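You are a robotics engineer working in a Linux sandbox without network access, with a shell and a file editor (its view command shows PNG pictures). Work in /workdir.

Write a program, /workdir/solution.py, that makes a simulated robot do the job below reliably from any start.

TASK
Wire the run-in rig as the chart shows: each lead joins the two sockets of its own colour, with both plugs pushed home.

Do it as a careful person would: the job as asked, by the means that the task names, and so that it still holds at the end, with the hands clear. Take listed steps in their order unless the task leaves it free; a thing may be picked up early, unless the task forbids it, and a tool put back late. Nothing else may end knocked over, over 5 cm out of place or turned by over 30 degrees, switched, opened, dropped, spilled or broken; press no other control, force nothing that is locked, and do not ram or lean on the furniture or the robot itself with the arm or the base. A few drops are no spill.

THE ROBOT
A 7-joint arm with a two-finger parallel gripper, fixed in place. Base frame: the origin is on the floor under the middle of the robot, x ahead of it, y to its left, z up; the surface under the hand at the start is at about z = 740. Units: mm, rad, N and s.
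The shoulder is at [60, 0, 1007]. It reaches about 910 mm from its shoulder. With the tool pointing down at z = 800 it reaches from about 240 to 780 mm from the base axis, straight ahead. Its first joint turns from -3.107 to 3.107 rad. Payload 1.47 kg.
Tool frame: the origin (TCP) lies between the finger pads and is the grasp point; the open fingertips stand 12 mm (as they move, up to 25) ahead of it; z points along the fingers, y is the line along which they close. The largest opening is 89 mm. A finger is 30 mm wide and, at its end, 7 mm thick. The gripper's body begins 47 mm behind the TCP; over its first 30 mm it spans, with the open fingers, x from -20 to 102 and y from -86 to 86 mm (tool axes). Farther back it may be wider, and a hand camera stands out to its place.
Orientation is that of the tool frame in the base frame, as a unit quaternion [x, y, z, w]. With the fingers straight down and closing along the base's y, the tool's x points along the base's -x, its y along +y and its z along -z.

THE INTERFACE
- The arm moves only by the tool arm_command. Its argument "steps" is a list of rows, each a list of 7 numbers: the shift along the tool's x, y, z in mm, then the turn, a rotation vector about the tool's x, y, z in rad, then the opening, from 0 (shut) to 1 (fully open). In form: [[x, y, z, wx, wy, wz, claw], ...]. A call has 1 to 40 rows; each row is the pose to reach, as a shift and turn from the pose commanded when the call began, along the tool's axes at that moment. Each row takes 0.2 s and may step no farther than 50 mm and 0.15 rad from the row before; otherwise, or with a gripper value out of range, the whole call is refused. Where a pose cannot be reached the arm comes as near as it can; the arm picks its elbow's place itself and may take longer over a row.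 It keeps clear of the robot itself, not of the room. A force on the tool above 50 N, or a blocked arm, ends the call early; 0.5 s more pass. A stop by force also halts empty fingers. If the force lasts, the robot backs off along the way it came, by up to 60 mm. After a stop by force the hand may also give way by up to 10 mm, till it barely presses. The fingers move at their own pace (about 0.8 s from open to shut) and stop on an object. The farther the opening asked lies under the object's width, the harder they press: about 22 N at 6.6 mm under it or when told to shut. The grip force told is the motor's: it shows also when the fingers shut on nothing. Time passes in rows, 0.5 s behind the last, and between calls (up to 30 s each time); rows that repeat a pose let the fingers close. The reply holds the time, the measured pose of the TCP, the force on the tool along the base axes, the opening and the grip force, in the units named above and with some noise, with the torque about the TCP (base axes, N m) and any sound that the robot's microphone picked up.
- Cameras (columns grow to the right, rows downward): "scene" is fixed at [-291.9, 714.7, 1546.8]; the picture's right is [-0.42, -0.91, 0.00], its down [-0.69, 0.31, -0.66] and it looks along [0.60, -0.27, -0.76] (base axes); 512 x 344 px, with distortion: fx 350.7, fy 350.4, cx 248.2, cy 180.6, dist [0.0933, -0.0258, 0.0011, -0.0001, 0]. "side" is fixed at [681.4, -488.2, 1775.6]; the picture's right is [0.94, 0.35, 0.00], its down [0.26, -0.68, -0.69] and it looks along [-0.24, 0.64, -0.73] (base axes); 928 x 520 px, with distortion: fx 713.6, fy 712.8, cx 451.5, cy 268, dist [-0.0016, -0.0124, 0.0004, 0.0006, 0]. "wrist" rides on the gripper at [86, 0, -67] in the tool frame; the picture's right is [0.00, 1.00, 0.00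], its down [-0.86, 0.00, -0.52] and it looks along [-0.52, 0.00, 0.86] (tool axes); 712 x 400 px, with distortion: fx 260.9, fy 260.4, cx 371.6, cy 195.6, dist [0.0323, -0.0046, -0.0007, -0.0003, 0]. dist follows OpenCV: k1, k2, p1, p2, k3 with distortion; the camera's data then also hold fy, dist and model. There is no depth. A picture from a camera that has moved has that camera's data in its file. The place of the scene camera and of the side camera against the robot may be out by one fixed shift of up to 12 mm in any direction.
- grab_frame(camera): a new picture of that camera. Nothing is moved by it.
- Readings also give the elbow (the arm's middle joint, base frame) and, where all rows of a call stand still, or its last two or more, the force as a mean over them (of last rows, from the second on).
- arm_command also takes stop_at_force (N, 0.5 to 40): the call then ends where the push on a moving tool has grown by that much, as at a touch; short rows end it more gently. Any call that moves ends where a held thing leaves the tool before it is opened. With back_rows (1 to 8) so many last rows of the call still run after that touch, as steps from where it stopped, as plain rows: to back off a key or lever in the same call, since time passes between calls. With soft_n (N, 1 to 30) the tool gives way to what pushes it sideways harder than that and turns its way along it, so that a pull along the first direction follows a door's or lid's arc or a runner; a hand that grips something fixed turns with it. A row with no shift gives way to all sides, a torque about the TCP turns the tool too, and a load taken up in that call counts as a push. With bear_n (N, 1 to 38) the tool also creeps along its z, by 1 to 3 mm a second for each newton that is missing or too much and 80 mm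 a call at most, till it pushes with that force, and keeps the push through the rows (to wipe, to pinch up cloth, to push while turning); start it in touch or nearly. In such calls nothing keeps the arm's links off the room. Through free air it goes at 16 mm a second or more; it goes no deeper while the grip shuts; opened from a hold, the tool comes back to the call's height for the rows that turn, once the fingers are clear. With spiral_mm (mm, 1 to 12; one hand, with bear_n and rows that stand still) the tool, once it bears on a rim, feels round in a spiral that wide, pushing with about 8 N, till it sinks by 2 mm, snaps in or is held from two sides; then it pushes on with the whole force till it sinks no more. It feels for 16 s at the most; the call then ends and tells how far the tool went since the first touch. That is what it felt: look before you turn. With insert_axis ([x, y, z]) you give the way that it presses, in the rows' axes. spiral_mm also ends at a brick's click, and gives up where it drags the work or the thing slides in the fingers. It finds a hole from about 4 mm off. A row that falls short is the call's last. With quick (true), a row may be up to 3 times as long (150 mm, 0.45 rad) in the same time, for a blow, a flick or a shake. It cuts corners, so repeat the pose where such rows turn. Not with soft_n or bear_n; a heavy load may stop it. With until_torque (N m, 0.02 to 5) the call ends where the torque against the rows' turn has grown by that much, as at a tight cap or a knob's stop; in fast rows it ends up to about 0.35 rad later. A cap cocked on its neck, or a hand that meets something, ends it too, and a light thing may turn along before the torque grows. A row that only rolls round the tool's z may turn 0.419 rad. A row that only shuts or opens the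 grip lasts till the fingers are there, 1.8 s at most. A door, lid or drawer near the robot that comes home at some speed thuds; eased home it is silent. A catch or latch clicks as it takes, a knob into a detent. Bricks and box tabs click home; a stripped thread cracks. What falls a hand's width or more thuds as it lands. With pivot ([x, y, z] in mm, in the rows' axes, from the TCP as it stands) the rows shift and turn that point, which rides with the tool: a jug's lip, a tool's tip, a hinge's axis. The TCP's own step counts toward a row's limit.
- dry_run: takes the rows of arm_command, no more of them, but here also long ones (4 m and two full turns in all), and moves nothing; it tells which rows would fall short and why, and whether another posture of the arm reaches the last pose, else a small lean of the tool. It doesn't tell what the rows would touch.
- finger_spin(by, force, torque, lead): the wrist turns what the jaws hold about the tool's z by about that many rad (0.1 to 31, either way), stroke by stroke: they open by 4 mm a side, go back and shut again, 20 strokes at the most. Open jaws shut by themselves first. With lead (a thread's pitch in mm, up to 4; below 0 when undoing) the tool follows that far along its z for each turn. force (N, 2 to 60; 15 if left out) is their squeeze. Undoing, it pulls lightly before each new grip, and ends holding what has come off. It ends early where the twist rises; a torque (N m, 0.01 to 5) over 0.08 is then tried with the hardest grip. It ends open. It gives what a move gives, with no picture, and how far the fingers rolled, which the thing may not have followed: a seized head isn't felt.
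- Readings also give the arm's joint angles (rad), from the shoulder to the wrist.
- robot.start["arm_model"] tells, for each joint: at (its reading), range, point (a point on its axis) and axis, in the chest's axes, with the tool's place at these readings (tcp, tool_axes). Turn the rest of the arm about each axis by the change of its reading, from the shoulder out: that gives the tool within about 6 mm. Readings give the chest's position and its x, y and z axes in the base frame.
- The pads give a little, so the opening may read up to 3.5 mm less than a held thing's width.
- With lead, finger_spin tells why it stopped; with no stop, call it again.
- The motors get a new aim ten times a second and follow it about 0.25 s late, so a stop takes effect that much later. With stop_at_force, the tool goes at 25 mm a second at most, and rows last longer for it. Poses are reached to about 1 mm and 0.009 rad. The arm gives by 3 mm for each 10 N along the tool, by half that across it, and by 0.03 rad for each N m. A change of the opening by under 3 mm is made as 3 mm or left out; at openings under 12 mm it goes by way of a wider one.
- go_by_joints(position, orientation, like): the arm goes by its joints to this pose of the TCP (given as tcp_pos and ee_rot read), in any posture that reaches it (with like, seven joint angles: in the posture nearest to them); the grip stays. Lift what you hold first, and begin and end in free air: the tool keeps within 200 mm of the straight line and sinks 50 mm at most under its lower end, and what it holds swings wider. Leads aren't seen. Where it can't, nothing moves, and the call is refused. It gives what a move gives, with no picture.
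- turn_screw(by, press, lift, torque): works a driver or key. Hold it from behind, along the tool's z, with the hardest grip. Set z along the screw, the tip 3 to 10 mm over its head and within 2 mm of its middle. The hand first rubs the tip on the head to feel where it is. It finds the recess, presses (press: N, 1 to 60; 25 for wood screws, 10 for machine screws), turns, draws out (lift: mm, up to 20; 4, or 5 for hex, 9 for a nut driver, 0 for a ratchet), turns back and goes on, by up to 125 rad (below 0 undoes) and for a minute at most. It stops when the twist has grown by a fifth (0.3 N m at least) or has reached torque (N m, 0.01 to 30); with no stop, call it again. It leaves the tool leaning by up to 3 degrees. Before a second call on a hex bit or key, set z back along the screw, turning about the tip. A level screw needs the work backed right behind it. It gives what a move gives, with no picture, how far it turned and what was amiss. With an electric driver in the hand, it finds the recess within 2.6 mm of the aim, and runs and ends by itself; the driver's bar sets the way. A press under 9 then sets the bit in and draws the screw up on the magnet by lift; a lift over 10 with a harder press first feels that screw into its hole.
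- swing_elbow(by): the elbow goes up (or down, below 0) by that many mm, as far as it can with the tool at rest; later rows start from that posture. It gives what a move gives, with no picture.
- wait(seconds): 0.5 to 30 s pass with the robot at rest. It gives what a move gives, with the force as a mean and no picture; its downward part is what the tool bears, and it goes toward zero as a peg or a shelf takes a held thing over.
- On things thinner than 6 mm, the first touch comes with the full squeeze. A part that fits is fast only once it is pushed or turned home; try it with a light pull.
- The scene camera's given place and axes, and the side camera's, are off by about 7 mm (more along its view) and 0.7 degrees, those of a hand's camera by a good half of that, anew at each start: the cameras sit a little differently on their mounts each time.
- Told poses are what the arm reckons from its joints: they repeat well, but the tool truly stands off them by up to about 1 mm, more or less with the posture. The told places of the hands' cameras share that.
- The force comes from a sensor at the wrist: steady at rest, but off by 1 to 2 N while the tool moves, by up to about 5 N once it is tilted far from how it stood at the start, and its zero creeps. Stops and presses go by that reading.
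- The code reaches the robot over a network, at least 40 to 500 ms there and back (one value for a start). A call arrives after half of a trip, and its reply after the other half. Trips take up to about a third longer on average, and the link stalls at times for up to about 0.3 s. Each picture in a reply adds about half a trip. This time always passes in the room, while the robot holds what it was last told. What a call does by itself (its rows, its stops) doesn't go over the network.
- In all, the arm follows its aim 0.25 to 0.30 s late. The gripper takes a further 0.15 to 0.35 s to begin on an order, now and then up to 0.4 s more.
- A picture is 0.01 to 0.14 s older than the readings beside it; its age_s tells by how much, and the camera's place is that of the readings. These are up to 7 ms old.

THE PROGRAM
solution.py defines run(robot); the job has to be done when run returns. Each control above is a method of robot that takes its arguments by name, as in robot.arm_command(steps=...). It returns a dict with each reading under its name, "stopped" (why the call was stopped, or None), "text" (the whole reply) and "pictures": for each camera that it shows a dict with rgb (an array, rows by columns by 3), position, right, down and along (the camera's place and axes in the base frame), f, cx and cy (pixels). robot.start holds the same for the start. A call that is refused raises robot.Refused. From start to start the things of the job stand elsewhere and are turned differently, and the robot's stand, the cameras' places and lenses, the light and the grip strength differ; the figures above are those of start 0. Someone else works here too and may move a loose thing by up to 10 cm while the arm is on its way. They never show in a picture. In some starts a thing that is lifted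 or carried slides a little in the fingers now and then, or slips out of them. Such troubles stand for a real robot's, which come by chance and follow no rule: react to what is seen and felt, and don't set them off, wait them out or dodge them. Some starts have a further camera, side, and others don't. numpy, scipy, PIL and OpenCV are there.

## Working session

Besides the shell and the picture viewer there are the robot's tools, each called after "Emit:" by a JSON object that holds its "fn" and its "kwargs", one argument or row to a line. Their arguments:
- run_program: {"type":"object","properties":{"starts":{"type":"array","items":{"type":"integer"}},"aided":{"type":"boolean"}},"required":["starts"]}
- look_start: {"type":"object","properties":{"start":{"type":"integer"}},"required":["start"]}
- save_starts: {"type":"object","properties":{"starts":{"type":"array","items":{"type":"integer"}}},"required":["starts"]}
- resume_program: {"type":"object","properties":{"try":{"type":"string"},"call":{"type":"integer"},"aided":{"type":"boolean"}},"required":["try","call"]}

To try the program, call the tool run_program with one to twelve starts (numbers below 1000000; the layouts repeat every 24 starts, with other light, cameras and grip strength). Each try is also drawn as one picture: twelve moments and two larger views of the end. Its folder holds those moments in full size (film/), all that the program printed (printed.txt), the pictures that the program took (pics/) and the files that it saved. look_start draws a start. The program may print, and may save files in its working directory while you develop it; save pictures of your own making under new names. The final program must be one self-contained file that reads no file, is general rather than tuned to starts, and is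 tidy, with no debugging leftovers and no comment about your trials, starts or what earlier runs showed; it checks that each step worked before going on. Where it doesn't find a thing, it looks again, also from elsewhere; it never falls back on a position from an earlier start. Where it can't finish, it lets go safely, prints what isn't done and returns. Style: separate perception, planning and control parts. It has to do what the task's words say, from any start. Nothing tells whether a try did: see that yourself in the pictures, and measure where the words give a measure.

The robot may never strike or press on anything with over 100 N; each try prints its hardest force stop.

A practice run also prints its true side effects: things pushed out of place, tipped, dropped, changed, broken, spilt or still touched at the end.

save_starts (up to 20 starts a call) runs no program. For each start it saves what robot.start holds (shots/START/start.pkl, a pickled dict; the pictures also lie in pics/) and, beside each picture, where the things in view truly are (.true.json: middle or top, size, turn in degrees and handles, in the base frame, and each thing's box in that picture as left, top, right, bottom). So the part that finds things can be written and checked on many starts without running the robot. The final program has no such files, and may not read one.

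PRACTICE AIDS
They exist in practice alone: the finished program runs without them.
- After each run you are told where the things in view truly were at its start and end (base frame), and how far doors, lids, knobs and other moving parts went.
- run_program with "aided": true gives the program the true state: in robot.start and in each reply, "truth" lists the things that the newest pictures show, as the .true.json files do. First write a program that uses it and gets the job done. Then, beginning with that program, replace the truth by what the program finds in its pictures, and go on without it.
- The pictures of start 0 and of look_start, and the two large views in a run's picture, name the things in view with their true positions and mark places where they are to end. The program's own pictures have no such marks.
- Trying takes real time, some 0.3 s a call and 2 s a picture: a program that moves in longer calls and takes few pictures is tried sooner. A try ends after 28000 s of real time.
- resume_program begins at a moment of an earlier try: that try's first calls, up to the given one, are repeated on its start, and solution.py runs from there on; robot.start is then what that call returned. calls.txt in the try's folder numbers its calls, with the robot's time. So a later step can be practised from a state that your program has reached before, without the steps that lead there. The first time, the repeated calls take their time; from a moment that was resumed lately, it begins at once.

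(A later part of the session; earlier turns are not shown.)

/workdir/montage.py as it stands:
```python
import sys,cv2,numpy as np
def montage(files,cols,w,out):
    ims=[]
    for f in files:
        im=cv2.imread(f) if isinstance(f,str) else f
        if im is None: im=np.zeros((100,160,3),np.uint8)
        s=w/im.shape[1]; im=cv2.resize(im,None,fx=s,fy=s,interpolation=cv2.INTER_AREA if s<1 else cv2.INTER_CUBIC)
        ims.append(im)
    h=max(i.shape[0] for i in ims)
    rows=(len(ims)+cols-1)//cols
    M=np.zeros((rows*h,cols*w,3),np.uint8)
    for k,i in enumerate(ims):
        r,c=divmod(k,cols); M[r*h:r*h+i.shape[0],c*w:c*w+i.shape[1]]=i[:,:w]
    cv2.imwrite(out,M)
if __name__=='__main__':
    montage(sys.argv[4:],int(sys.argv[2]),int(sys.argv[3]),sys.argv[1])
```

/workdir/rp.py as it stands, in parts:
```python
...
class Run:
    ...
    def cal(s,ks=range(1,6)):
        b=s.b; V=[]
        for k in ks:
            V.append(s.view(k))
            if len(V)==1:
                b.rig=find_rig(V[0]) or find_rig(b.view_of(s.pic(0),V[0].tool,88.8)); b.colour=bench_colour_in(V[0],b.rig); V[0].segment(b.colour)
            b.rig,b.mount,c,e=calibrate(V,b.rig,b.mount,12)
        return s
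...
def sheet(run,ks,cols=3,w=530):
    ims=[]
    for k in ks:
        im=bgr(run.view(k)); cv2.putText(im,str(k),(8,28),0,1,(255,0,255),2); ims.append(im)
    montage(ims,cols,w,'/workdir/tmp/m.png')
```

```bash
cd /workdir; cat parts/p3_do.py parts/p9_dev.py; cat rp.py
```

```text
# ======================================================================== control

HOME_TOLERANCE = 2.2     # a plug that shows farther out than this is pushed again


class Setback(Exception):
    """A step did not work; the job goes on from a fresh look."""


class Arm:
    """Moves the hand and keeps its readings."""

    def __init__(self, robot):
        self.robot = robot
        self.kinematics = Kinematics(robot.start)
        self.snaps = 0
        self.note(robot.start)
        self.aim, self.claw = self.pose, min(self.opening / MAX_OPENING, 1.0)

    def note(self, reply):
        self.pose = Pose(reply["tcp_pos"], Rotation.from_quat(reply["ee_rot"]).as_matrix())
        self.joints = np.array(reply["joint angles"], float)
        self.opening, self.force = reply["opening"], np.array(reply["contact_force"], float)
        self.snaps += "snap" in str(reply.get("heard"))

    def move(self, *waypoints, opening=None, rest=1, stride=45.0, guard=None, pushing=False):
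        """Goes straight from waypoint to waypoint; False if it was stopped or fell short.

        guard is the growth of force that stops it; with pushing it need not arrive, and keeps up the push.
        """
        if opening is not None:
            self.claw = opening / MAX_OPENING
        path, last = [], self.aim
        for waypoint in waypoints:
            step = last.step_to(waypoint)
            count = int(np.ceil(max(np.linalg.norm(step[:3]) / stride, np.linalg.norm(step[3:]) / 0.13, 1)))
            path += [last.nudged(step * min(k / count, 1)) for k in range(1, count + rest + 1)]
            last = waypoint
        options = {} if guard is None else {"stop_at_force": guard}
        for first in range(0, len(path), 20):
            part = path[first:first + 20]
            reply = self.robot.arm_command(steps=[self.aim.step_to(pose).tolist() + [self.claw] for pose in part], **options)
            self.note(reply)
            self.aim = part[-1]
            if reply["stopped"] or not (pushing or self.aim.near(self.pose, 4, 0.05)):
                self.aim = Pose(self.pose.p, self.aim.R) if self.aim.near(self.pose, np.inf, 0.015) else self.pose
                return False
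            if not pushing:
                self.aim = Pose((self.aim.p + self.pose.p) / 2, self.aim.R)
        return True

    def set_fingers(self, opening):
        self.move(self.aim, opening=opening, rest=3, pushing=True)

    def relax(self):
        """Ends a push by aiming at where the hand is."""
        self.move(Pose(self.pose.p, self.aim.R), pushing=True)

    def feel_for_hole(self, direction):
        """Bears lightly in a direction and feels round in a spiral until the tip sinks."""
        self.note(self.robot.arm_command(steps=[[0.0] * 6 + [self.claw]] * 6, bear_n=10, spiral_mm=5,
                                         insert_axis=(self.aim.R.T @ direction).tolist()))
        self.aim = self.pose

    def go_by_joints(self, pose, posture):
        try:
            reply = self.robot.go_by_joints(position=pose.p.tolist(), like=posture.tolist(),
                                            orientation=Rotation.from_matrix(pose.R).as_quat().tolist())
        except self.robot.Refused:
            return False
        self.note(reply)
        arrived = self.pose.near(pose, 4, 0.05)
        self.aim = pose if arrived else self.pose
        return arrived

    def picture(self):
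        return self.robot.grab_frame(camera="wrist")["pictures"]["wrist"]


class Wiring:
    """The job, step by step, each step checked before the next."""

    MOST_MOVES = 45

    def __init__(self, robot):
        self.arm, self.bench = Arm(robot), Bench()
        self.kinematics = self.arm.kinematics
        self.planner = Planner(self.kinematics, self.bench)
        self.first_view = self.bench.view_of(robot.start["pictures"]["wrist"], self.arm.pose, self.arm.opening)
        self.searched, self.pushed_again, self.gaps = [], [], {}

    # ---------------------------------------------------------------- getting about and looking

    def look(self):
        return self.bench.view_of(self.arm.picture(), self.arm.pose, self.arm.opening)

    def travel(self, pose, opening, posture=None):
        """Takes the empty hand to a pose over the bench, turning the wrist right round if it must."""
        arm, planner = self.arm, self.planner
        posture = self.kinematics.best_posture(pose, arm.joints) if posture is None else posture
        if posture is None or not planner.clears_rig(pose, opening):
            return False
        height = max(arm.aim.p[2] - self.bench.rig.bench_z, CARRY_HEIGHT)
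        if self.kinematics.connected(arm.joints, posture):
            way = [pose]
            between = [arm.aim.nudged(arm.aim.step_to(pose) * share) for share in np.linspace(0.1, 0.9, 9)]
            if not all(planner.clears_rig(step, opening, 6) for step in between):
                way = [planner.in_lane(arm.aim, height), planner.in_lane(pose, height), pose]
            if arm.move(*way, opening=opening):
                return True
        arm.move(planner.in_lane(arm.aim, max(height, TURN_HEIGHT)), opening=opening)
        return arm.go_by_joints(planner.in_lane(pose, TURN_HEIGHT), posture) and arm.move(pose)

    def look_from(self, place, angles):
        """A view from a place in the rig's frame; None if the hand cannot get there."""
        pose = self.planner.station(place, angles, self.arm.joints)
        return self.look() if pose is not None and self.travel(pose, MAX_OPENING) else None

    def find_rig(self):
        """Looks for the sockets from where the hand is, then from higher places all round."""
        arm, view = self.arm, self.first_view
        azimuth = heading_of(arm.pose.p - self.kinematics.shoulder)
        height = max(arm.pose.p[2], NOMINAL_BENCH_Z + 330)
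        for swing in (0, 0.5, -0.5, 1.0, -1.0, 1.6, -1.6, None):
            self.bench.rig = find_rig(view)
            if self.bench.rig is not None or swing is None:
                break
            place = self.kinematics.shoulder + 400 * level(azimuth + swing)
            arm.move(arm.aim.at_height(height), tool_pose(place, azimuth + swing - 0.3).at_height(height), opening=MAX_OPENING)
            view = self.look()
        return self.bench.rig is not None

    def survey(self):
        """Calibrates the camera on the sockets from several places, and notes the plugs seen from there."""
        bench, views = self.bench, []
        for number, station in enumerate(CALIBRATION_STATIONS + SEARCH_STATIONS[1:6]):
            view = self.look_from(*station)
            if view is None:
                continue
            views.append(view)
            if len(views) == 1:
                bench.rig = find_rig(views[0]) or bench.rig
                bench.colour = bench_colour_in(views[0], bench.rig)
                views[0].segment(bench.colour)
            bench.rig, bench.mount, counts, error = calibrate(views, bench.rig, bench.mount, 12)
            if number >= len(CALIBRATION_STATIONS) - 1 and sum(count >= 3 for count in counts) >= 4 and error < 0.4:
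                for view in views:
                    view.set_mount(bench.mount)
                    bench.update(view)
                return True
        return False

    def search(self, colours):
        """Looks for plugs of these colours from the likeliest place not yet tried; False if none is left."""
        rig = self.bench.rig
        likely = np.mean([rig.holes[k] for k in rig.sockets_of(colours[0])], 0) - 80 * rig.inward
        likely = likely + 0.5 * ((likely - rig.frame.p) @ rig.left) * rig.left
        for station in sorted(SEARCH_STATIONS, key=lambda s: np.linalg.norm(rig.frame.to_base(s[0]) - likely)):
            if station not in self.searched:
                self.searched.append(station)
                view = self.look_from(*station)
                if view is not None:
                    self.bench.update(view)
                    return True
        return False

    # ---------------------------------------------------------------- handling a plug

    def approach(self, plug, socket):
        """Hovers over a plug until a look from there confirms the pick."""
        pick = self.planner.plan_pick(plug, socket, self.arm.joints)
        for loyalty in (0.5, 2, 6, 12):
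            if pick is None:
                self.planner.failed_grips += [spot for spot, *_ in self.planner.spots_on(plug)]
                raise Setback(f"no way to grip a {plug.colour} plug")
            if not self.travel(pick.tool.shifted(HOVER_HEIGHT * UP), pick.grip.opening, pick.posture):
                self.planner.failed_grips.append(pick.grip.spot)
                raise Setback(f"could not get over a {plug.colour} plug")
            view, expected = self.look(), plug
            seen = self.bench.update(view, [plug.colour])
            plug = min(seen, key=lambda other: np.linalg.norm(other.pose.p - expected.pose.p), default=None)
            if plug is None or np.linalg.norm(plug.pose.p - expected.pose.p) > 60:
                self.bench.forget(expected)
                self.bench.phantoms.append(expected.pose.p)
                raise Setback(f"a {expected.colour} plug is not where it was seen")
            pick = self.planner.plan_pick(plug, socket, self.arm.joints, loyalty)
            if pick is not None and pick.ready:
                return pick
        self.planner.failed_grips.append(plug.pose)
        raise Setback(f"a {plug.colour} plug looks different each time")

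    def grasp(self, pick):
        """Closes the fingers on a plug or its cord; returns the plug's pose in the tool frame.

        A plug that lies rolled onto an edge is wider and higher; one held by its cord is taken to trail straight.
        """
        arm, grip, plug, bench_z = self.arm, pick.grip, pick.grip.plug, self.bench.rig.bench_z
        arm.move(pick.tool.shifted(HOVER_HEIGHT * UP), pick.tool.shifted(50 * UP), opening=grip.opening, rest=0)
        arm.move(pick.tool, guard=5, stride=8)
        self.bench.disturb(plug.colour)
        narrowest, widest = (0.6, 10.5) if grip.part == "cord" else (10.8, 19.0 if grip.bare else 16.0)
        if arm.pose.p[2] - pick.tool.p[2] + grip.gap < 7.5:
            arm.set_fingers(0)
            if narrowest < arm.opening < widest:
                self.bench.forget(plug)
                heading = grip.spot.heading + np.pi * grip.backwards
                centre = plug.pose.at_height(bench_z + max(BODY_HALF, arm.opening / 2)).p
                if grip.part == "cord":
                    centre = grip.spot.p + np.linalg.norm(centre - grip.spot.p) * level(heading) + 3 * UP
                return Pose(arm.pose.to_local(centre) * [1, 0, 1], pick.tool.R.T @ turn(heading * UP))
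        self.planner.failed_grips.append(grip.spot)
        self.let_go(grip.opening)
        self.bench.update(self.look())
        raise Setback(f"missed a {plug.colour} plug")

    def let_go(self, opening=GRIP_OPENING - 2):
        """Opens the fingers and draws them straight up."""
        self.arm.set_fingers(opening)
        self.arm.move(self.arm.aim.at_height(max(self.arm.aim.p[2], self.bench.rig.bench_z + CARRY_HEIGHT + 15)))

    def carry(self, *waypoints):
        """Moves what is held, gently enough to notice a cord that catches."""
        width = self.arm.opening
        arrived = self.arm.move(*waypoints, guard=7, rest=0)
        if self.arm.opening < 0.6 * width:
            self.let_go()
            self.bench.update(self.look())
            raise Setback("a plug slipped out of the fingers")
        return arrived

    def lift(self, held):
        """Draws the held plug clear of the face and of seated plugs, and up to the lane."""
        arm, rig = self.arm, self.bench.rig
        tip = rig.frame.to_local((arm.pose * held).to_base([PIN_TIP, 0, 0]))
        raised = arm.aim.shifted(16 * UP - 4 * rig.inward)
        drawn = raised.shifted(-np.clip(tip[0] + 46, 0, 50) * rig.inward)
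        return self.carry(raised, drawn, drawn.at_height(rig.bench_z + CARRY_HEIGHT), self.planner.in_lane(drawn, CARRY_HEIGHT))

    def lay_down(self):
        """Lowers the hand until it or what it holds touches the bench, lets go and looks at the place."""
        arm = self.arm
        lowest = arm.aim.to_base(hand_points(round(arm.opening)))[:, 2].min()
        arm.move(arm.aim.shifted((self.bench.rig.bench_z + 2 - lowest) * UP), guard=4, rest=0)
        self.let_go()
        self.bench.update(self.look())

    def set_down(self, colour, held, dragged=False):
        """Takes the held plug to a free spot, low over the bench if it is dragged by its cord, and lays it there."""
        arm, rig = self.arm, self.bench.rig
        height = rig.bench_z + (DRAG_HEIGHT if dragged else CARRY_HEIGHT)
        target = self.planner.plan_set_down(colour, arm.pose, held, arm.joints, dragged)
        if target is None:
            target = self.planner.in_lane(arm.aim.shifted(-50 * rig.inward), 0)
        self.carry(arm.aim.shifted(-4 * rig.inward).at_height(height), target.at_height(height))
        self.lay_down()

    # ---------------------------------------------------------------- plugging in

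    def slid_along_sight(self, held, advance):
        """The held pose whose tip is so much farther ahead and yet shows at the same place in the picture."""
        sight = held.to_base([PIN_TIP, 0, 0]) - self.first_view.tool.to_local(self.first_view.camera.p)
        return held.shifted(advance * sight / (sight @ held.R[:, 0]))

    def tool_for(self, held, hole, depth):
        """The hand's pose that holds a plug square to the face, with its tip this deep in the hole."""
        rig = self.bench.rig
        return Pose(hole + (depth - PIN_TIP) * rig.inward, rig.frame.R) * held.inverse()

    def depth_of(self, held, hole):
        return float(((self.arm.pose * held).to_base([PIN_TIP, 0, 0]) - hole) @ self.bench.rig.inward)

    def push_home(self, held, hole):
        """Pushes a plug whose pin is in the hole, harder if need be; True if it was heard to snap in."""
        snaps = self.arm.snaps
        for overtravel in (6.5, 11):
            self.arm.move(self.tool_for(held, hole, PIN_LENGTH + overtravel), stride=3, rest=2, guard=30, pushing=True)
            self.arm.relax()
            if self.arm.snaps > snaps:
                return True
        return False

    def enter(self, held, hole, feel):
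        """Puts the pin a little way into the hole, with feel by a spiral; returns how deep it got."""
        self.carry(self.tool_for(held, hole, -3 if feel else -5))
        if feel:
            self.arm.feel_for_hole(self.bench.rig.inward)
        else:
            self.arm.move(self.tool_for(held, hole, 6), stride=1.5, rest=2, pushing=True)
        return self.depth_of(held, hole)

    def insert(self, socket, held):
        """Brings the held plug to its socket and pushes it home; False if the pin did not get into the hole."""
        arm, rig = self.arm, self.bench.rig
        before = self.tool_for(held, rig.holes[socket], -STAND_OFF)
        if not self.carry(before.at_height(rig.bench_z + CARRY_HEIGHT), before):
            return False
        view = self.look()
        held, hole = refine_hold(view, SOCKETS[socket][0], held), find_hole(view, rig.holes[socket], rig)
        hole = rig.holes[socket] if hole is None else hole
        if held is None or not self.planner.clears_rig(self.tool_for(held, hole, PIN_LENGTH - 6), arm.opening):
            return False
        for feel in (False, True, True):
            depth = self.enter(held, hole, feel)
            if depth > 3:
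                felt = (arm.pose * held).to_base([PIN_TIP - depth, 0, 0])
                snapped = self.push_home(held, felt if feel else hole)
                depth = self.depth_of(held, hole)
                if snapped or depth > 10:
                    return True
            held = self.slid_along_sight(held, np.clip(np.clip(depth, -1, 1.5) - depth, -6, 6))
            arm.move(self.tool_for(held, hole, -3), pushing=True)
        self.carry(self.tool_for(held, hole, -STAND_OFF))
        return False

    def check_seat(self, socket, view):
        """Pushes again on a plug that a view shows standing out; notes whether the socket has its plug."""
        arm, rig = self.arm, self.bench.rig
        gap = seat_gap(view, rig, socket)
        while gap is not None and gap > HOME_TOLERANCE and self.pushed_again.count(socket) < 3:
            self.pushed_again.append(socket)
            plug = rig.seat(socket).shifted(-gap * rig.inward)
            tool = tool_pose(plug.p - (USUAL_SETBACK + 1) * rig.inward + 20 * UP, rig.heading)
            if self.travel(tool.at_height(rig.bench_z + CARRY_HEIGHT + 15), GRIP_OPENING - 2) and arm.move(tool, guard=5):
                arm.set_fingers(0)
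                self.push_home(arm.pose.inverse() * plug, rig.holes[socket])
            self.let_go()
            gap = seat_gap(self.look(), rig, socket)
        if gap is None:
            self.bench.seated.discard(socket)
        else:
            self.bench.seated.add(socket)
        self.gaps[socket] = gap

    def wire(self, plug, socket):
        """Takes one plug to its socket, or else to a spot from which that is easier."""
        pick = self.approach(plug, socket)
        held = self.grasp(pick)
        if pick.grip.part == "cord":
            self.planner.failed_grips.append(pick.grip.spot)
            return self.set_down(plug.colour, held, dragged=True)
        if not self.lift(held):
            self.planner.failed_grips.append(pick.grip.spot)
            return self.lay_down()
        if not pick.direct:
            return self.set_down(plug.colour, held)
        if not self.insert(socket, held):
            self.planner.failed_sockets.append(socket)
            self.carry(self.planner.in_lane(self.arm.aim, CARRY_HEIGHT))
            return self.set_down(plug.colour, held)
        self.let_go()
        view = self.look()
        self.check_seat(socket, view)
        self.bench.update(view)
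        self.searched = []

    def inspect(self):
        """Looks at every seated plug once more, from the front; True if none has come out."""
        rig, count = self.bench.rig, len(self.bench.seated)
        for group in ((7, 8, 9), (4, 5, 6), (2, 3), (0, 1)):
            place = rig.frame.to_local(rig.holes[list(group)].mean(0)) * [0, 1, 0] + [-35, 0, CARRY_HEIGHT + 25]
            view = self.look_from(place, (0, 0, 0))
            for socket in self.bench.seated.intersection(group) if view is not None else ():
                self.check_seat(socket, view)
        return len(self.bench.seated) == count

    def do(self):
        """Does the job; returns what is left undone."""
        bench = self.bench
        if not (self.find_rig() and self.survey()):
            return ["the rig's sockets were not found, so no lead is plugged in"]
        for _ in range(self.MOST_MOVES):
            while bench.unseen_colours() and len(self.searched) < 2 and self.search(bench.unseen_colours()):
                pass
            move = self.planner.next_move(self.arm.pose.p)
            while move is None and bench.unseen_colours() and self.search(bench.unseen_colours()):
                move = self.planner.next_move(self.arm.pose.p)
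            if move is None:
                if self.inspect():
                    break
                continue
            try:
                self.wire(*move)
            except Setback as setback:
                print("Trying again:", setback)
        self.arm.move(self.planner.in_lane(self.arm.aim, TURN_HEIGHT))
        return [f"{colour} socket {k + 1} of 10 has " + ("no plug" if k not in bench.seated else "a plug that is not home")
                for k, (colour, _) in enumerate(SOCKETS) if k not in bench.seated or self.gaps[k] > HOME_TOLERANCE]


def run(robot):
    undone = Wiring(robot).do()
    print("Not done: " + "; ".join(undone) if undone else "All ten plugs are home.")


# ---- development wrapper (not part of the final program)
import pickle, time, traceback
np.set_printoptions(precision=1, suppress=True, linewidth=200)
LIMIT = 900
_LOG = []
_T = [0.0]
_W = [None]
def say(*a): print('%6.1f' % _T[0], *a, flush=True)
class Recorder:
    def __init__(s, robot):
        s.r, s.start, s.Refused = robot, robot.start, robot.Refused
        _LOG.append(('start', None, dict(robot.start, pictures={k: dict(p, rgb=None) for k, p in robot.start['pictures'].items()}))); s.n = 0; s.truth = robot.start.get('truth')
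    def __getattr__(s, name):
        def call(**kw):
            if _T[0] - s.start['t'] > LIMIT: raise TimeoutError('watchdog')
            try: r = getattr(s.r, name)(**kw)
            except s.Refused as e:
                _LOG.append((name, kw, str(e))); say('REFUSED', name, e); raise
            _T[0] = r.get('t', _T[0])
            q = dict(r)
            if q.get('pictures'):
                s.n += 1
                q['pictures'] = {k: dict(p, rgb=None) for k, p in q['pictures'].items()}
                say('   picture', s.n, 'call', len(_LOG))
            _LOG.append((name, kw, q))
            if r.get('stopped'): say('   STOP call', len(_LOG) - 1, ('force' if 'as much as was asked' in r['stopped'] else r['stopped'][:150]), r.get('contact_force'), r.get('opening'))
            if name == 'go_by_joints': say('   by joints', r['joint angles'])
            if 'out of reach' in r['text']: say('   SHORT call', len(_LOG) - 1)
            for k in r:
                if 'sound' in k or 'heard' in k: say('   SOUND', r[k])
            return r
        return call
def _loc(p):
    rig = _W[0].bench.rig
    return '%s h%.0f' % (rig.frame.to_local(p.p), np.degrees(wrap(p.heading - rig.heading)))
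def _hook(owner, name, after):
    f = owner[name] if isinstance(owner, dict) else getattr(owner, name)
    def g(*a, **k):
        r = f(*a, **k); after(r, *a, **k); return r
    if isinstance(owner, dict): owner[name] = g
    else: setattr(owner, name, g)
G = globals()
_hook(G, 'calibrate', lambda r, *a: say('calibrate', r[1][:3], np.degrees(r[1][3:]), r[0].frame.p, r[2], round(r[3], 2)))
_hook(Bench, 'update', lambda r, b, *a: say('   loose', ' | '.join('%s%s %s %.2f' % ('*' * (p in r), p.colour[:3], _loc(p.pose), p.trust) for p in b.loose if p in r), '; kept', len(b.loose) - len(r)))
_hook(Planner, 'next_move', lambda r, *a: say('MOVE', r and (r[0].colour, _loc(r[0].pose), '%.2f' % r[0].trust, r[1])))
_hook(Planner, 'plan_pick', lambda r, *a: say('   pick', r and (r.grip.part, 'set %.0f' % -r.grip.plug.pose.to_local(r.grip.spot.p)[0], r.grip.opening, r.grip.gap, 'lean %.0f' % np.degrees(np.arccos(-r.tool.R[2, 2])), 'direct' if r.direct else 'STAGE', 'back' * r.grip.backwards, '%.1f %.1f %.1f' % (r.grip.crowding, r.grip.cost, r.cost), str(r.posture[[2, 6]]))))
_hook(Planner, 'plan_set_down', lambda r, pl, c, t, held, *a: say('   set down', r and _loc(r * held)))
_hook(Wiring, 'grasp', lambda r, w, *a: say('   grasp', r.p))
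_hook(G, 'find_pin', lambda r, *a: r is None and say('   NO PIN'))
_hook(G, 'refine_hold', lambda r, v, c, h: say('   pin', r and (h.to_local(r.to_base([PIN_TIP, 0, 0])) - [PIN_TIP, 0, 0]), r and 'pitch %.1f' % -np.degrees(h.step_to(r)[4])))
_hook(Arm, 'set_fingers', lambda r, a, o: o or say('   shut', a.opening))
_hook(G, 'shows_body', lambda r, *a: r or say('   NO BODY'))
_hook(Arm, 'feel_for_hole', lambda r, *a: say('   SPIRAL'))
_hook(G, 'find_hole', lambda r, v, g, rig: say('   hole', None if r is None else rig.frame.R.T @ (r - g)))
_hook(Wiring, 'depth_of', lambda r, w, held, hole: say('   depth', w.bench.rig.frame.R.T @ ((w.arm.pose * held).to_base([PIN_TIP, 0, 0]) - hole), 'F', w.bench.rig.frame.R.T @ w.arm.force))
_hook(G, 'seat_gap', lambda r, v, rig, k: say('   gap', k, r if r is None else round(r, 1)))
_hook(Wiring, 'search', lambda r, w, c: say('search', c, r))
def run(robot):
    t0 = time.time(); rec = Recorder(robot)
    try:
        _W[0] = Wiring(rec); undone = _W[0].do()
        print("Not done: " + "; ".join(undone) if undone else "All ten plugs are home.")
    except Exception:
        traceback.print_exc(); print(traceback.format_exc())
    finally:
        pickle.dump(_LOG, open('log.pkl', 'wb'))
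    say('real', round(time.time() - t0), 'pictures', rec.n)
"""Helpers to look at recorded runs."""
import pickle,sys,re,glob
exec(''.join(open(f'/workdir/parts/{p}.py').read() for p in ('p0_head','p1_see','p2_plan','p3_do')))
from montage import montage
np.set_printoptions(precision=2,suppress=True,linewidth=200)
import json,os
class Run:
    def __init__(s,name):
        s.dir=glob.glob(f'/workdir/runs/{name}*')[0]; s.b=Bench()
        s.calls=[None]+sorted(int(os.path.basename(f).split('_')[0]) for f in glob.glob(s.dir+'/pics/*_wrist.png'))[1:]
        s.log=pickle.load(open(s.dir+'/log.pkl','rb')) if os.path.exists(s.dir+'/log.pkl') else None
    def pic(s,call):
        f=s.dir+'/pics/%03d_wrist'%call; return dict(json.load(open(f+'.json')),rgb=cv2.imread(f+'.png')[:,:,::-1])
    def view(s,k,opening=88.8):
        c=s.calls[k]; p=s.pic(c)
        if s.log:
            r=[r for n,kw,r in s.log[:c] if not isinstance(r,str) and 'tcp_pos' in r][-1]
            return s.b.view_of(p,Pose(r['tcp_pos'],Rotation.from_quat(r['ee_rot']).as_matrix()),r['opening'])
        d0=pickle.load(open('/workdir/shots/0/start.pkl','rb')); t0=Pose(d0['tcp_pos'],Rotation.from_quat(d0['ee_rot']).as_matrix())
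        cam=t0.inverse()*View(d0['pictures']['wrist'],None,0,np.zeros(6)).told
        return s.b.view_of(p,View(p,None,0,np.zeros(6)).told*cam.inverse(),opening)
    def cal(s,ks=range(1,6)):
        b=s.b; V=[]
        for k in ks:
            V.append(s.view(k))
            if len(V)==1:
                b.rig=find_rig(V[0]) or find_rig(b.view_of(s.pic(0),V[0].tool,88.8)); b.colour=bench_colour_in(V[0],b.rig); V[0].segment(b.colour)
            b.rig,b.mount,c,e=calibrate(V,b.rig,b.mount,12)
        return s
def bgr(v): return v.rgb[:,:,::-1].clip(0,255).astype(np.uint8).copy()
def zoom(v,centre,half,scale,poses=(),text='',img=None):
    u,w=np.round(centre).astype(int); hx,hy=half; u=np.clip(u,hx,v.shape[1]-hx); w=np.clip(w,hy,v.shape[0]-hy)
    im=bgr(v) if img is None else img
    c=cv2.resize(im[w-hy:w+hy,u-hx:u+hx],None,fx=scale,fy=scale,interpolation=cv2.INTER_CUBIC)
    for p in poses:
        for part in PLUG_PARTS: cv2.polylines(c,[cv2.convexHull(((v.project(p.to_base(part))-[u-hx,w-hy]+.5)*scale).astype(np.int32))],True,(255,255,255))
    cv2.putText(c,str(text),(3,16),0,.55,(255,0,255),2); return c
def sheet(run,ks,cols=3,w=530):
    ims=[]
    for k in ks:
        im=bgr(run.view(k)); cv2.putText(im,str(k),(8,28),0,1,(255,0,255),2); ims.append(im)
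    montage(ims,cols,w,'/workdir/tmp/m.png')
```

View /workdir/runs/009_start7/film.png

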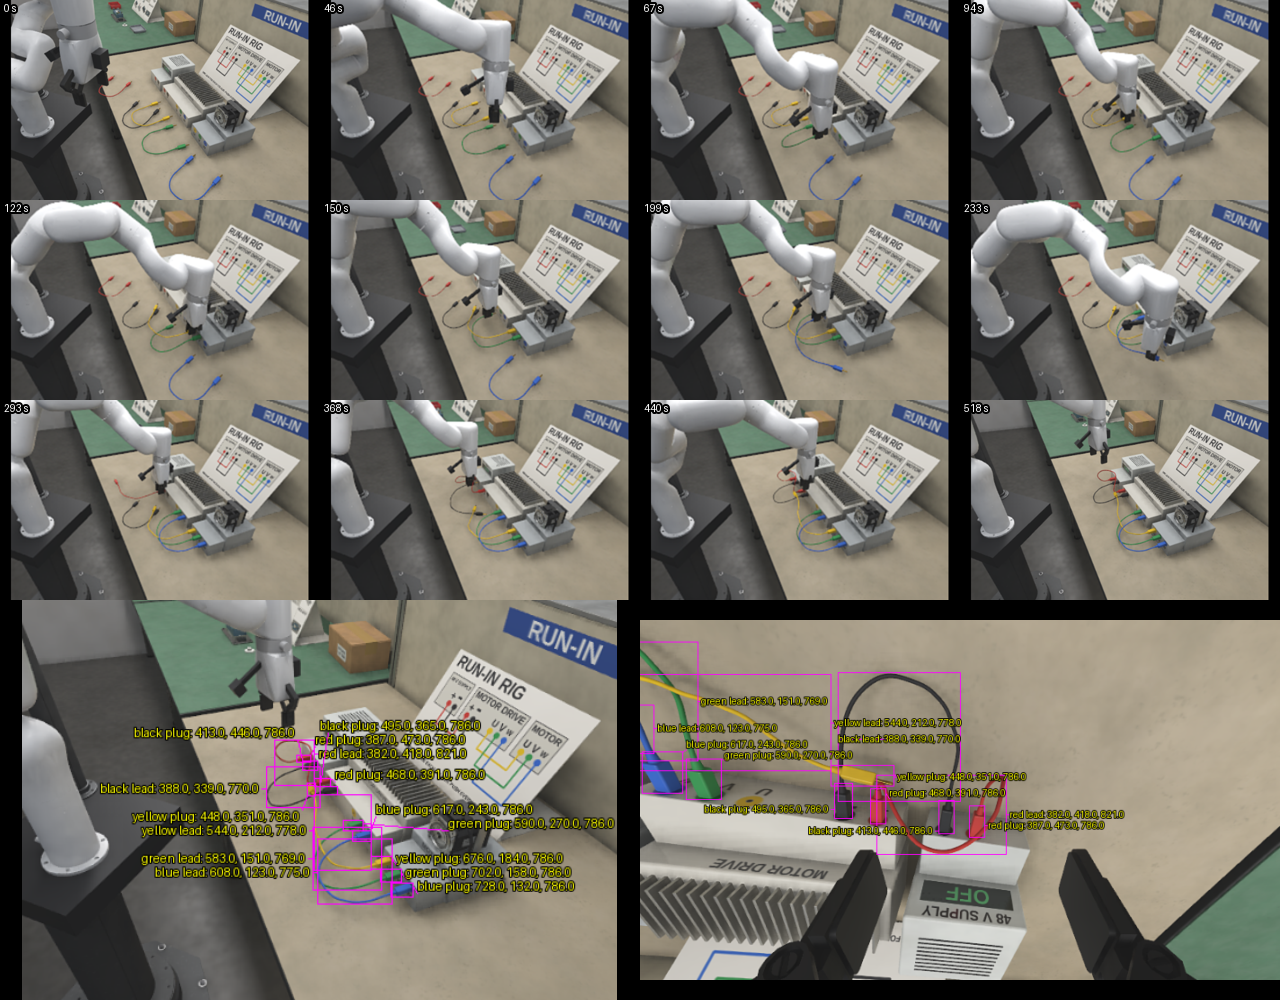

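```bash
cd /workdir; cut -c1-330 runs/009_start7/printed.txt | grep -v "calibrate\|hole\|SOUND\|depth" | sed 's/    */ /g' | awk '/picture/{pic=$3; next} {print (pic?"p" pic " ":"") $0; pic=""}'
```

```text
p2   15.4 by joints [0.545, 0.089, 0.209, 2.018, -0.024, 1.037, -2.646]
p5   23.1 loose *red [-131.6  299.6 6.5] h39 0.98 | *red [-204.1  389. 6.5] h39 0.97 | *bla [-79.5  35. 6.5] h33 0.84 | *bla [-150.6  124.1 6.5] h35 0.83 | *yel [-63.2  91.8 6.5] h5 0.98 | *yel [-55.  -23.3 6.5] h6 0.92 | *gre [ -67.  -193.6 6.5] h-2 0.88 | *gre [-64.6 -78.1 6.5] h-1 0.76 | *blu [ -26.8 -36
  23.1 loose *red [-131.7  300.1 6.5] h39 0.99 | *yel [-63.6  92.8 6.7] h4 0.99 ; kept 8
  23.1 loose *bla [-149.9  126.4 7. ] h35 0.97 | *bla [-79.8  36.4 6.8] h29 0.95 | *yel [-62.9  92.4 6.7] h4 0.99 | *gre [ -66.9 -195.1 6.6] h-3 0.98 | *gre [-64.9 -79.2 6.3] h-4 0.72 | *blu [ -67.8 -257.6 7. ] h23 0.98 | *blu [ -25.7 -369.9 6.4] h26 0.74 ; kept 3
  23.1 loose *bla [-80.2  35.2 6.9] h33 0.98 | *yel [-62.8  91.9 6.8] h5 0.99 | *yel [-55.  -23.6 6.7] h5 0.99 | *gre [-64.7 -78.6 6.7] h-1 0.98 | *gre [ -67.1 -195.1 6.7] h-2 0.98 | *blu [ -67.7 -258.3 6.7] h13 0.98 | *blu [ -26.2 -368.6 6.7] h12 0.84 ; kept 3
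  23.1 loose *yel [-55.3 -23.5 6.3] h7 0.74 | *gre [ -67.1 -194.7 6.6] h-2 0.98 | *gre [-64.6 -78.4 6.5] h-1 0.98 | *blu [ -67.6 -257.6 6.6] h20 0.99 | *blu [ -26.1 -366.8 6.6] h19 0.98 ; kept 5
  23.1 MOVE ('green', '[ -67.1 -194.7 6.6] h-2', '0.98', 8)
  23.1 pick ('body', 'set 8', 26.0, 1.5, 'lean 0', 'direct', '', '0.0 0.0 0.5', '[0.  2.6]')
  52.9 by joints [0.421, 0.438, -0.297, 1.552, 0.134, 1.175, 2.477]
p6   54.5 loose *gre [ -67.  -193.6 6.8] h-1 0.99 | *gre [-64.7 -77.9 6.7] h-2 0.98 ; kept 8
  54.5 pick ('body', 'set 8', 26.0, 5.3, 'lean 0', 'direct', '', '1.0 1.0 1.0', '[0.  2.6]')
  62.7 shut 12.9
  62.7 grasp [-7.8  0.  24.4]
p7   70.2 pin [-0.6  0.  -0.2] pitch 0.1
p8   82.4 gap 8 -0.4
  82.4 loose *yel [-54.8 -24.1 7.2] h6 0.98 | *gre [-63.8 -78.5 7.1] h7 0.98 | *blu [ -67.8 -256.1 7. ] h20 0.99 | *blu [ -26.9 -364.1 7.1] h18 0.98 ; kept 5
  82.4 MOVE ('yellow', '[-54.8 -24.1 7.2] h6', '0.98', 7)
  82.4 pick ('body', 'set 8', 26.0, 1.5, 'lean 0', 'direct', '', '0.0 0.0 0.0', '[0.  2.7]')
p9   87.8 loose *yel [-54.3 -22.8 6.8] h6 0.99 | *yel [-62.6  92.1 6.9] h4 0.99 ; kept 7
  87.8 pick ('body', 'set 8', 26.0, 1.5, 'lean 0', 'direct', '', '0.0 0.0 0.0', '[0.  2.7]')
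  96.2 shut 12.9
  96.2 grasp [-7.9 -0.  19.7]
p10  109.2 pin [-0.1  0. 0.1] pitch 0.2
 119.9 STOP call 42 stopped in row 6: it sank and bears again, or is held from two sides; the commanded pose is now the measured one [-0.9, -1.3, 0.0] 12.9
 119.9 SPIRAL
p11  126.7 gap 7 1.0
 126.7 loose *bla [-81.7  31.3 7.2] h37 0.55 | *gre [-63.7 -78.2 6.9] h7 0.98 | *blu [ -67.9 -255.9 7.1] h19 0.99 | *blu [ -27.  -363.8 7.4] h16 0.98 ; kept 4
 126.7 MOVE ('green', '[-63.7 -78.2 6.9] h7', '0.98', 5)
 126.7 pick ('body', 'set 8', 26.0, 5.3, 'lean 0', 'direct', '', '1.9 1.9 1.9', '[0.  2.6]')
p12  135.0 loose *gre [-62.3 -77.9 6.7] h7 0.99 ; kept 7
 135.0 pick ('body', 'set 15', 26.0, 5.3, 'lean 0', 'direct', '', '1.0 1.9 1.9', '[0.  2.6]')
 142.4 shut 12.9
 142.4 grasp [-14.5  -0. 23.8]
p13  150.4 pin [-0.5  0. 0.2] pitch 0.6
 161.3 STOP call 60 stopped in row 6: it sank and bears again, or is held from two sides; the commanded pose is now the measured one [-0.7, -1.1, -0.7] 12.9
 161.3 SPIRAL
p14  168.1 gap 5 -0.3
 168.1 loose *bla [-80.5  34.2 8.1] h38 0.75 | *yel [-80.8  57.4 6.6] h54 0.98 ; kept 5
 168.1 MOVE ('blue', '[ -67.9 -255.9 7.1] h19', '0.99', 6)
 168.1 pick ('body', 'set 8', 26.0, 1.5, 'lean 0', 'direct', '', '0.0 0.0 0.0', '[0.  2.1]')
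p15  175.7 loose *blu [ -67.3 -256. 6.9] h21 0.99 | *blu [ -26.5 -364.6 7. ] h21 0.99 ; kept 5
 175.7 pick ('body', 'set 8', 26.0, 5.3, 'lean 0', 'direct', '', '2.5 2.5 2.5', '[0.  2.1]')
 183.5 shut 12.9
 183.5 grasp [-8.5  0.  24.6]
p16  196.9 pin [-0.1  0. 1.7] pitch 2.5
 207.5 STOP call 78 stopped in row 6: it sank and bears again, or is held from two sides; the commanded pose is now the measured one [-0.9, -0.6, 0.1] 12.9
 207.5 SPIRAL
p17  214.2 gap 6 -0.4
 214.2 loose *bla [-80.2  32.5 7.9] h38 0.65 | *yel [-80.4  57.7 6.1] h53 0.94 | *blu [ -60.6 -302.1 6.7] h-48 0.98 ; kept 3
 214.2 MOVE ('blue', '[ -60.6 -302.1 6.7] h-48', '0.98', 9)
 214.2 pick ('body', 'set 8', 26.0, 5.3, 'lean 0', 'direct', '', '2.5 2.5 2.7', '[-0.6  3. ]')
p18  221.6 loose *blu [ -62.5 -303.9 6.9] h-49 0.99 ; kept 5
 221.6 pick ('body', 'set 15', 26.0, 1.5, 'lean 0', 'direct', '', '1.4 2.3 2.5', '[-0.6  3. ]')
 228.9 shut 13.2
 228.9 grasp [-14.9  -0. 20.6]
p19  237.9 pin [ 0.  0. -0.] pitch -0.1
p20  249.9 gap 9 0.0
 249.9 loose  ; kept 5
 249.9 MOVE ('red', '[-131.7  300.1 6.5] h39', '0.99', 2)
 249.9 pick ('body', 'set 8', 26.0, 1.5, 'lean 0', 'direct', '', '0.3 0.3 0.3', '[0.  2.8]')
p21  255.9 loose *red [-130.1  303.6 6.7] h39 0.99 | *red [-203.2  393.2 6.9] h38 0.94 ; kept 3
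 255.9 pick ('body', 'set 15', 26.0, 1.5, 'lean 0', 'direct', '', '0.3 1.2 1.3', '[0.  2.8]')
 263.7 shut 13.2
 263.7 grasp [-14.5 0. 21.1]
p22  277.4 pin [-1.1  0. 0.2] pitch 0.8
 288.0 STOP call 111 stopped in row 6: it sank and bears again, or is held from two sides; the commanded pose is now the measured one [-0.6, -0.8, -0.6] 12.9
 288.0 SPIRAL
p23  294.8 gap 2 -0.4
 294.8 loose *bla [-78.8  36.6 6.9] h38 0.73 | *yel [-80.5  57. 7.8] h55 0.97 ; kept 2
 294.8 MOVE ('red', '[-203.2  393.2 6.9] h38', '0.71', 0)
 294.8 pick ('body', 'set 15', 21.0, 1.5, 'lean 0', 'direct', '', '0.0 1.3 1.5', '[-0.2  3. ]')
p24  301.9 loose *red [-187.9  352.6 7.3] h90 0.99 ; kept 3
 301.9 pick ('body', 'set 8', 26.0, 1.5, 'lean 0', 'direct', '', '0.0 0.0 0.7', '[0. 2.]')
p25  305.4 loose *red [-188.2  353.6 6.5] h92 0.94 ; kept 3
 305.4 pick ('body', 'set 15', 26.0, 1.5, 'lean 0', 'direct', '', '0.0 0.9 1.1', '[0. 2.]')
 312.5 shut 13.2
 312.5 grasp [-15.4 0. 20.2]
p26  325.0 pin [-1.4  0.  -0.2] pitch 0.5
p27  337.1 gap 0 -0.6
 337.1 loose *yel [-80.3  57.9 7.2] h53 0.98 ; kept 2
 337.1 MOVE ('black', '[-149.9  126.4 7. ] h35', '0.97', 1)
 337.1 pick ('body', 'set 8', 26.0, 5.3, 'lean 0', 'direct', '', '2.9 2.9 3.1', '[0.  2.5]')
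p28  343.1 loose *bla [-149.6  127.4 7.1] h36 0.89 ; kept 2
 343.1 pick ('body', 'set 15', 26.0, 1.5, 'lean 0', 'direct', '', '0.0 0.9 1.0', '[0.  2.5]')
 354.6 shut 13.2
 354.6 grasp [-14.8  -0. 20.3]
p29  366.1 pin [-0.7 -0.  -0. ] pitch 0.3
 377.1 STOP call 146 stopped in row 6: it sank and bears again, or is held from two sides; the commanded pose is now the measured one [-0.8, -0.9, -0.2] 12.9
 377.1 SPIRAL
p30  384.0 gap 1 -0.1
 384.0 loose *bla [-71.4  16.6 7. ] h-34 0.75 | *yel [-79.7  58.4 7.8] h55 0.98 ; kept 0
 384.0 MOVE ('black', '[-71.4  16.6 7. ] h-34', '0.75', 3)
 384.0 pick ('cord', 'set 69', 26.0, 0.8, 'lean 0', 'STAGE', '', '0.0 6.4 6.9', '[ 0.  -2.4]')
 399.6 by joints [1.047, -0.012, -0.44, 2.128, -0.003, 1.021, -2.443]
p31  401.2 loose *bla [-73.1  13. 6.7] h-32 0.86 ; kept 1
 401.2 pick ('body', 'set 8', 21.0, 5.3, 'lean 0', 'direct', '', '2.1 2.5 3.2', '[ 0.  -2.8]')
p32  405.3 loose *bla [-73.3  13.3 7.2] h-33 0.85 ; kept 1
 405.3 pick ('body', 'set 8', 21.0, 5.3, 'lean 0', 'direct', '', '5.0 5.4 5.5', '[ 0.  -2.8]')
 413.1 shut 13.2
 413.1 grasp [-8. 0.  24.1]
p33  422.6 pin [ 0.6 -0. 1. ] pitch 1.1
 433.3 STOP call 168 stopped in row 6: it sank and bears again, or is held from two sides; the commanded pose is now the measured one [-1.0, -0.7, -0.6] 12.9
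 433.3 SPIRAL
p34  440.4 gap 3 -0.3
 440.4 loose  ; kept 1
 440.4 MOVE ('yellow', '[-79.7  58.4 7.8] h55', '0.59', 4)
 440.4 pick ('cord', 'set 68', 26.0, 0.8, 'lean 0', 'STAGE', '', '0.0 6.4 6.9', '[0. 2.]')
 451.4 by joints [0.396, 0.066, 0.099, 2.037, -0.012, 1.038, 1.983]
p35  452.9 loose *yel [-10.9 170. 6.5] h85 0.72 ; kept 0
Trying again: a yellow plug is not where it was seen
 452.9 MOVE ('yellow', '[-10.9 170. 6.5] h85', '0.72', 4)
 452.9 pick ('cord', 'set 124', 26.0, 0.8, 'lean 6', 'STAGE', '', '0.0 8.1 8.1', '[0.1 1.9]')
p36  455.5 loose  ; kept 1
Trying again: a yellow plug is not where it was seen
p37  458.9 loose  ; kept 0
 458.9 search ['yellow'] True
p38  462.0 loose  ; kept 0
 462.0 search ['yellow'] True
 462.0 MOVE None
p39  464.4 loose  ; kept 0
 464.4 search ['yellow'] True
 464.4 MOVE None
p40  467.3 loose  ; kept 0
 467.3 search ['yellow'] True
 467.3 MOVE None
p41  471.2 loose  ; kept 0
 471.2 search ['yellow'] True
 471.2 MOVE None
p42  474.4 loose  ; kept 0
 474.4 search ['yellow'] True
 474.4 MOVE None
p43  477.6 loose *yel [-27.2 110.1 7.3] h86 0.71 ; kept 0
 477.6 search ['yellow'] True
 477.6 MOVE ('yellow', '[-27.2 110.1 7.3] h86', '0.71', 4)
 477.6 pick ('cord', 'set 104', 26.0, 0.8, 'lean 0', 'STAGE', '', '0.0 7.2 7.2', '[0. 2.]')
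p44  482.6 loose  ; kept 1
Trying again: a yellow plug is not where it was seen
 482.6 MOVE None
p45  486.8 loose  ; kept 0
 486.8 search ['yellow'] True
 486.8 MOVE None
p46  491.1 loose  ; kept 0
 491.1 search ['yellow'] True
 491.1 MOVE None
p47  495.4 loose  ; kept 0
 495.4 search ['yellow'] True
 495.4 MOVE None
p48  497.8 loose  ; kept 0
 497.8 search ['yellow'] True
 497.8 MOVE None
p49  500.4 loose  ; kept 0
 500.4 search ['yellow'] True
 500.4 MOVE None
p50  502.9 loose  ; kept 0
 502.9 search ['yellow'] True
 502.9 MOVE None
 502.9 search ['yellow'] False
p51  508.2 gap 8 -0.3
 508.2 gap 9 -0.4
 508.2 gap 7 1.2
p52  511.2 gap 5 -0.6
 511.2 gap 6 -0.4
p53  513.8 gap 2 -0.2
 513.8 gap 3 -0.4
p54  516.3 gap 0 -0.9
 516.3 gap 1 -0.3
Not done: yellow socket 5 of 10 has no plug
```

```bash
cd /workdir; cat > t_s.py <<'E'
import sys
from rp import *
r=Run(sys.argv[1]).cal()
sheet(r,[int(x) for x in sys.argv[2].split(',')],int(sys.argv[3]) if len(sys.argv)>3 else 3, int(sys.argv[4]) if len(sys.argv)>4 else 530)
E
python3 t_s.py 009_start7 14,28,30,31,32,33,34,35,36,43,44,53
```

```text
(no output)
```

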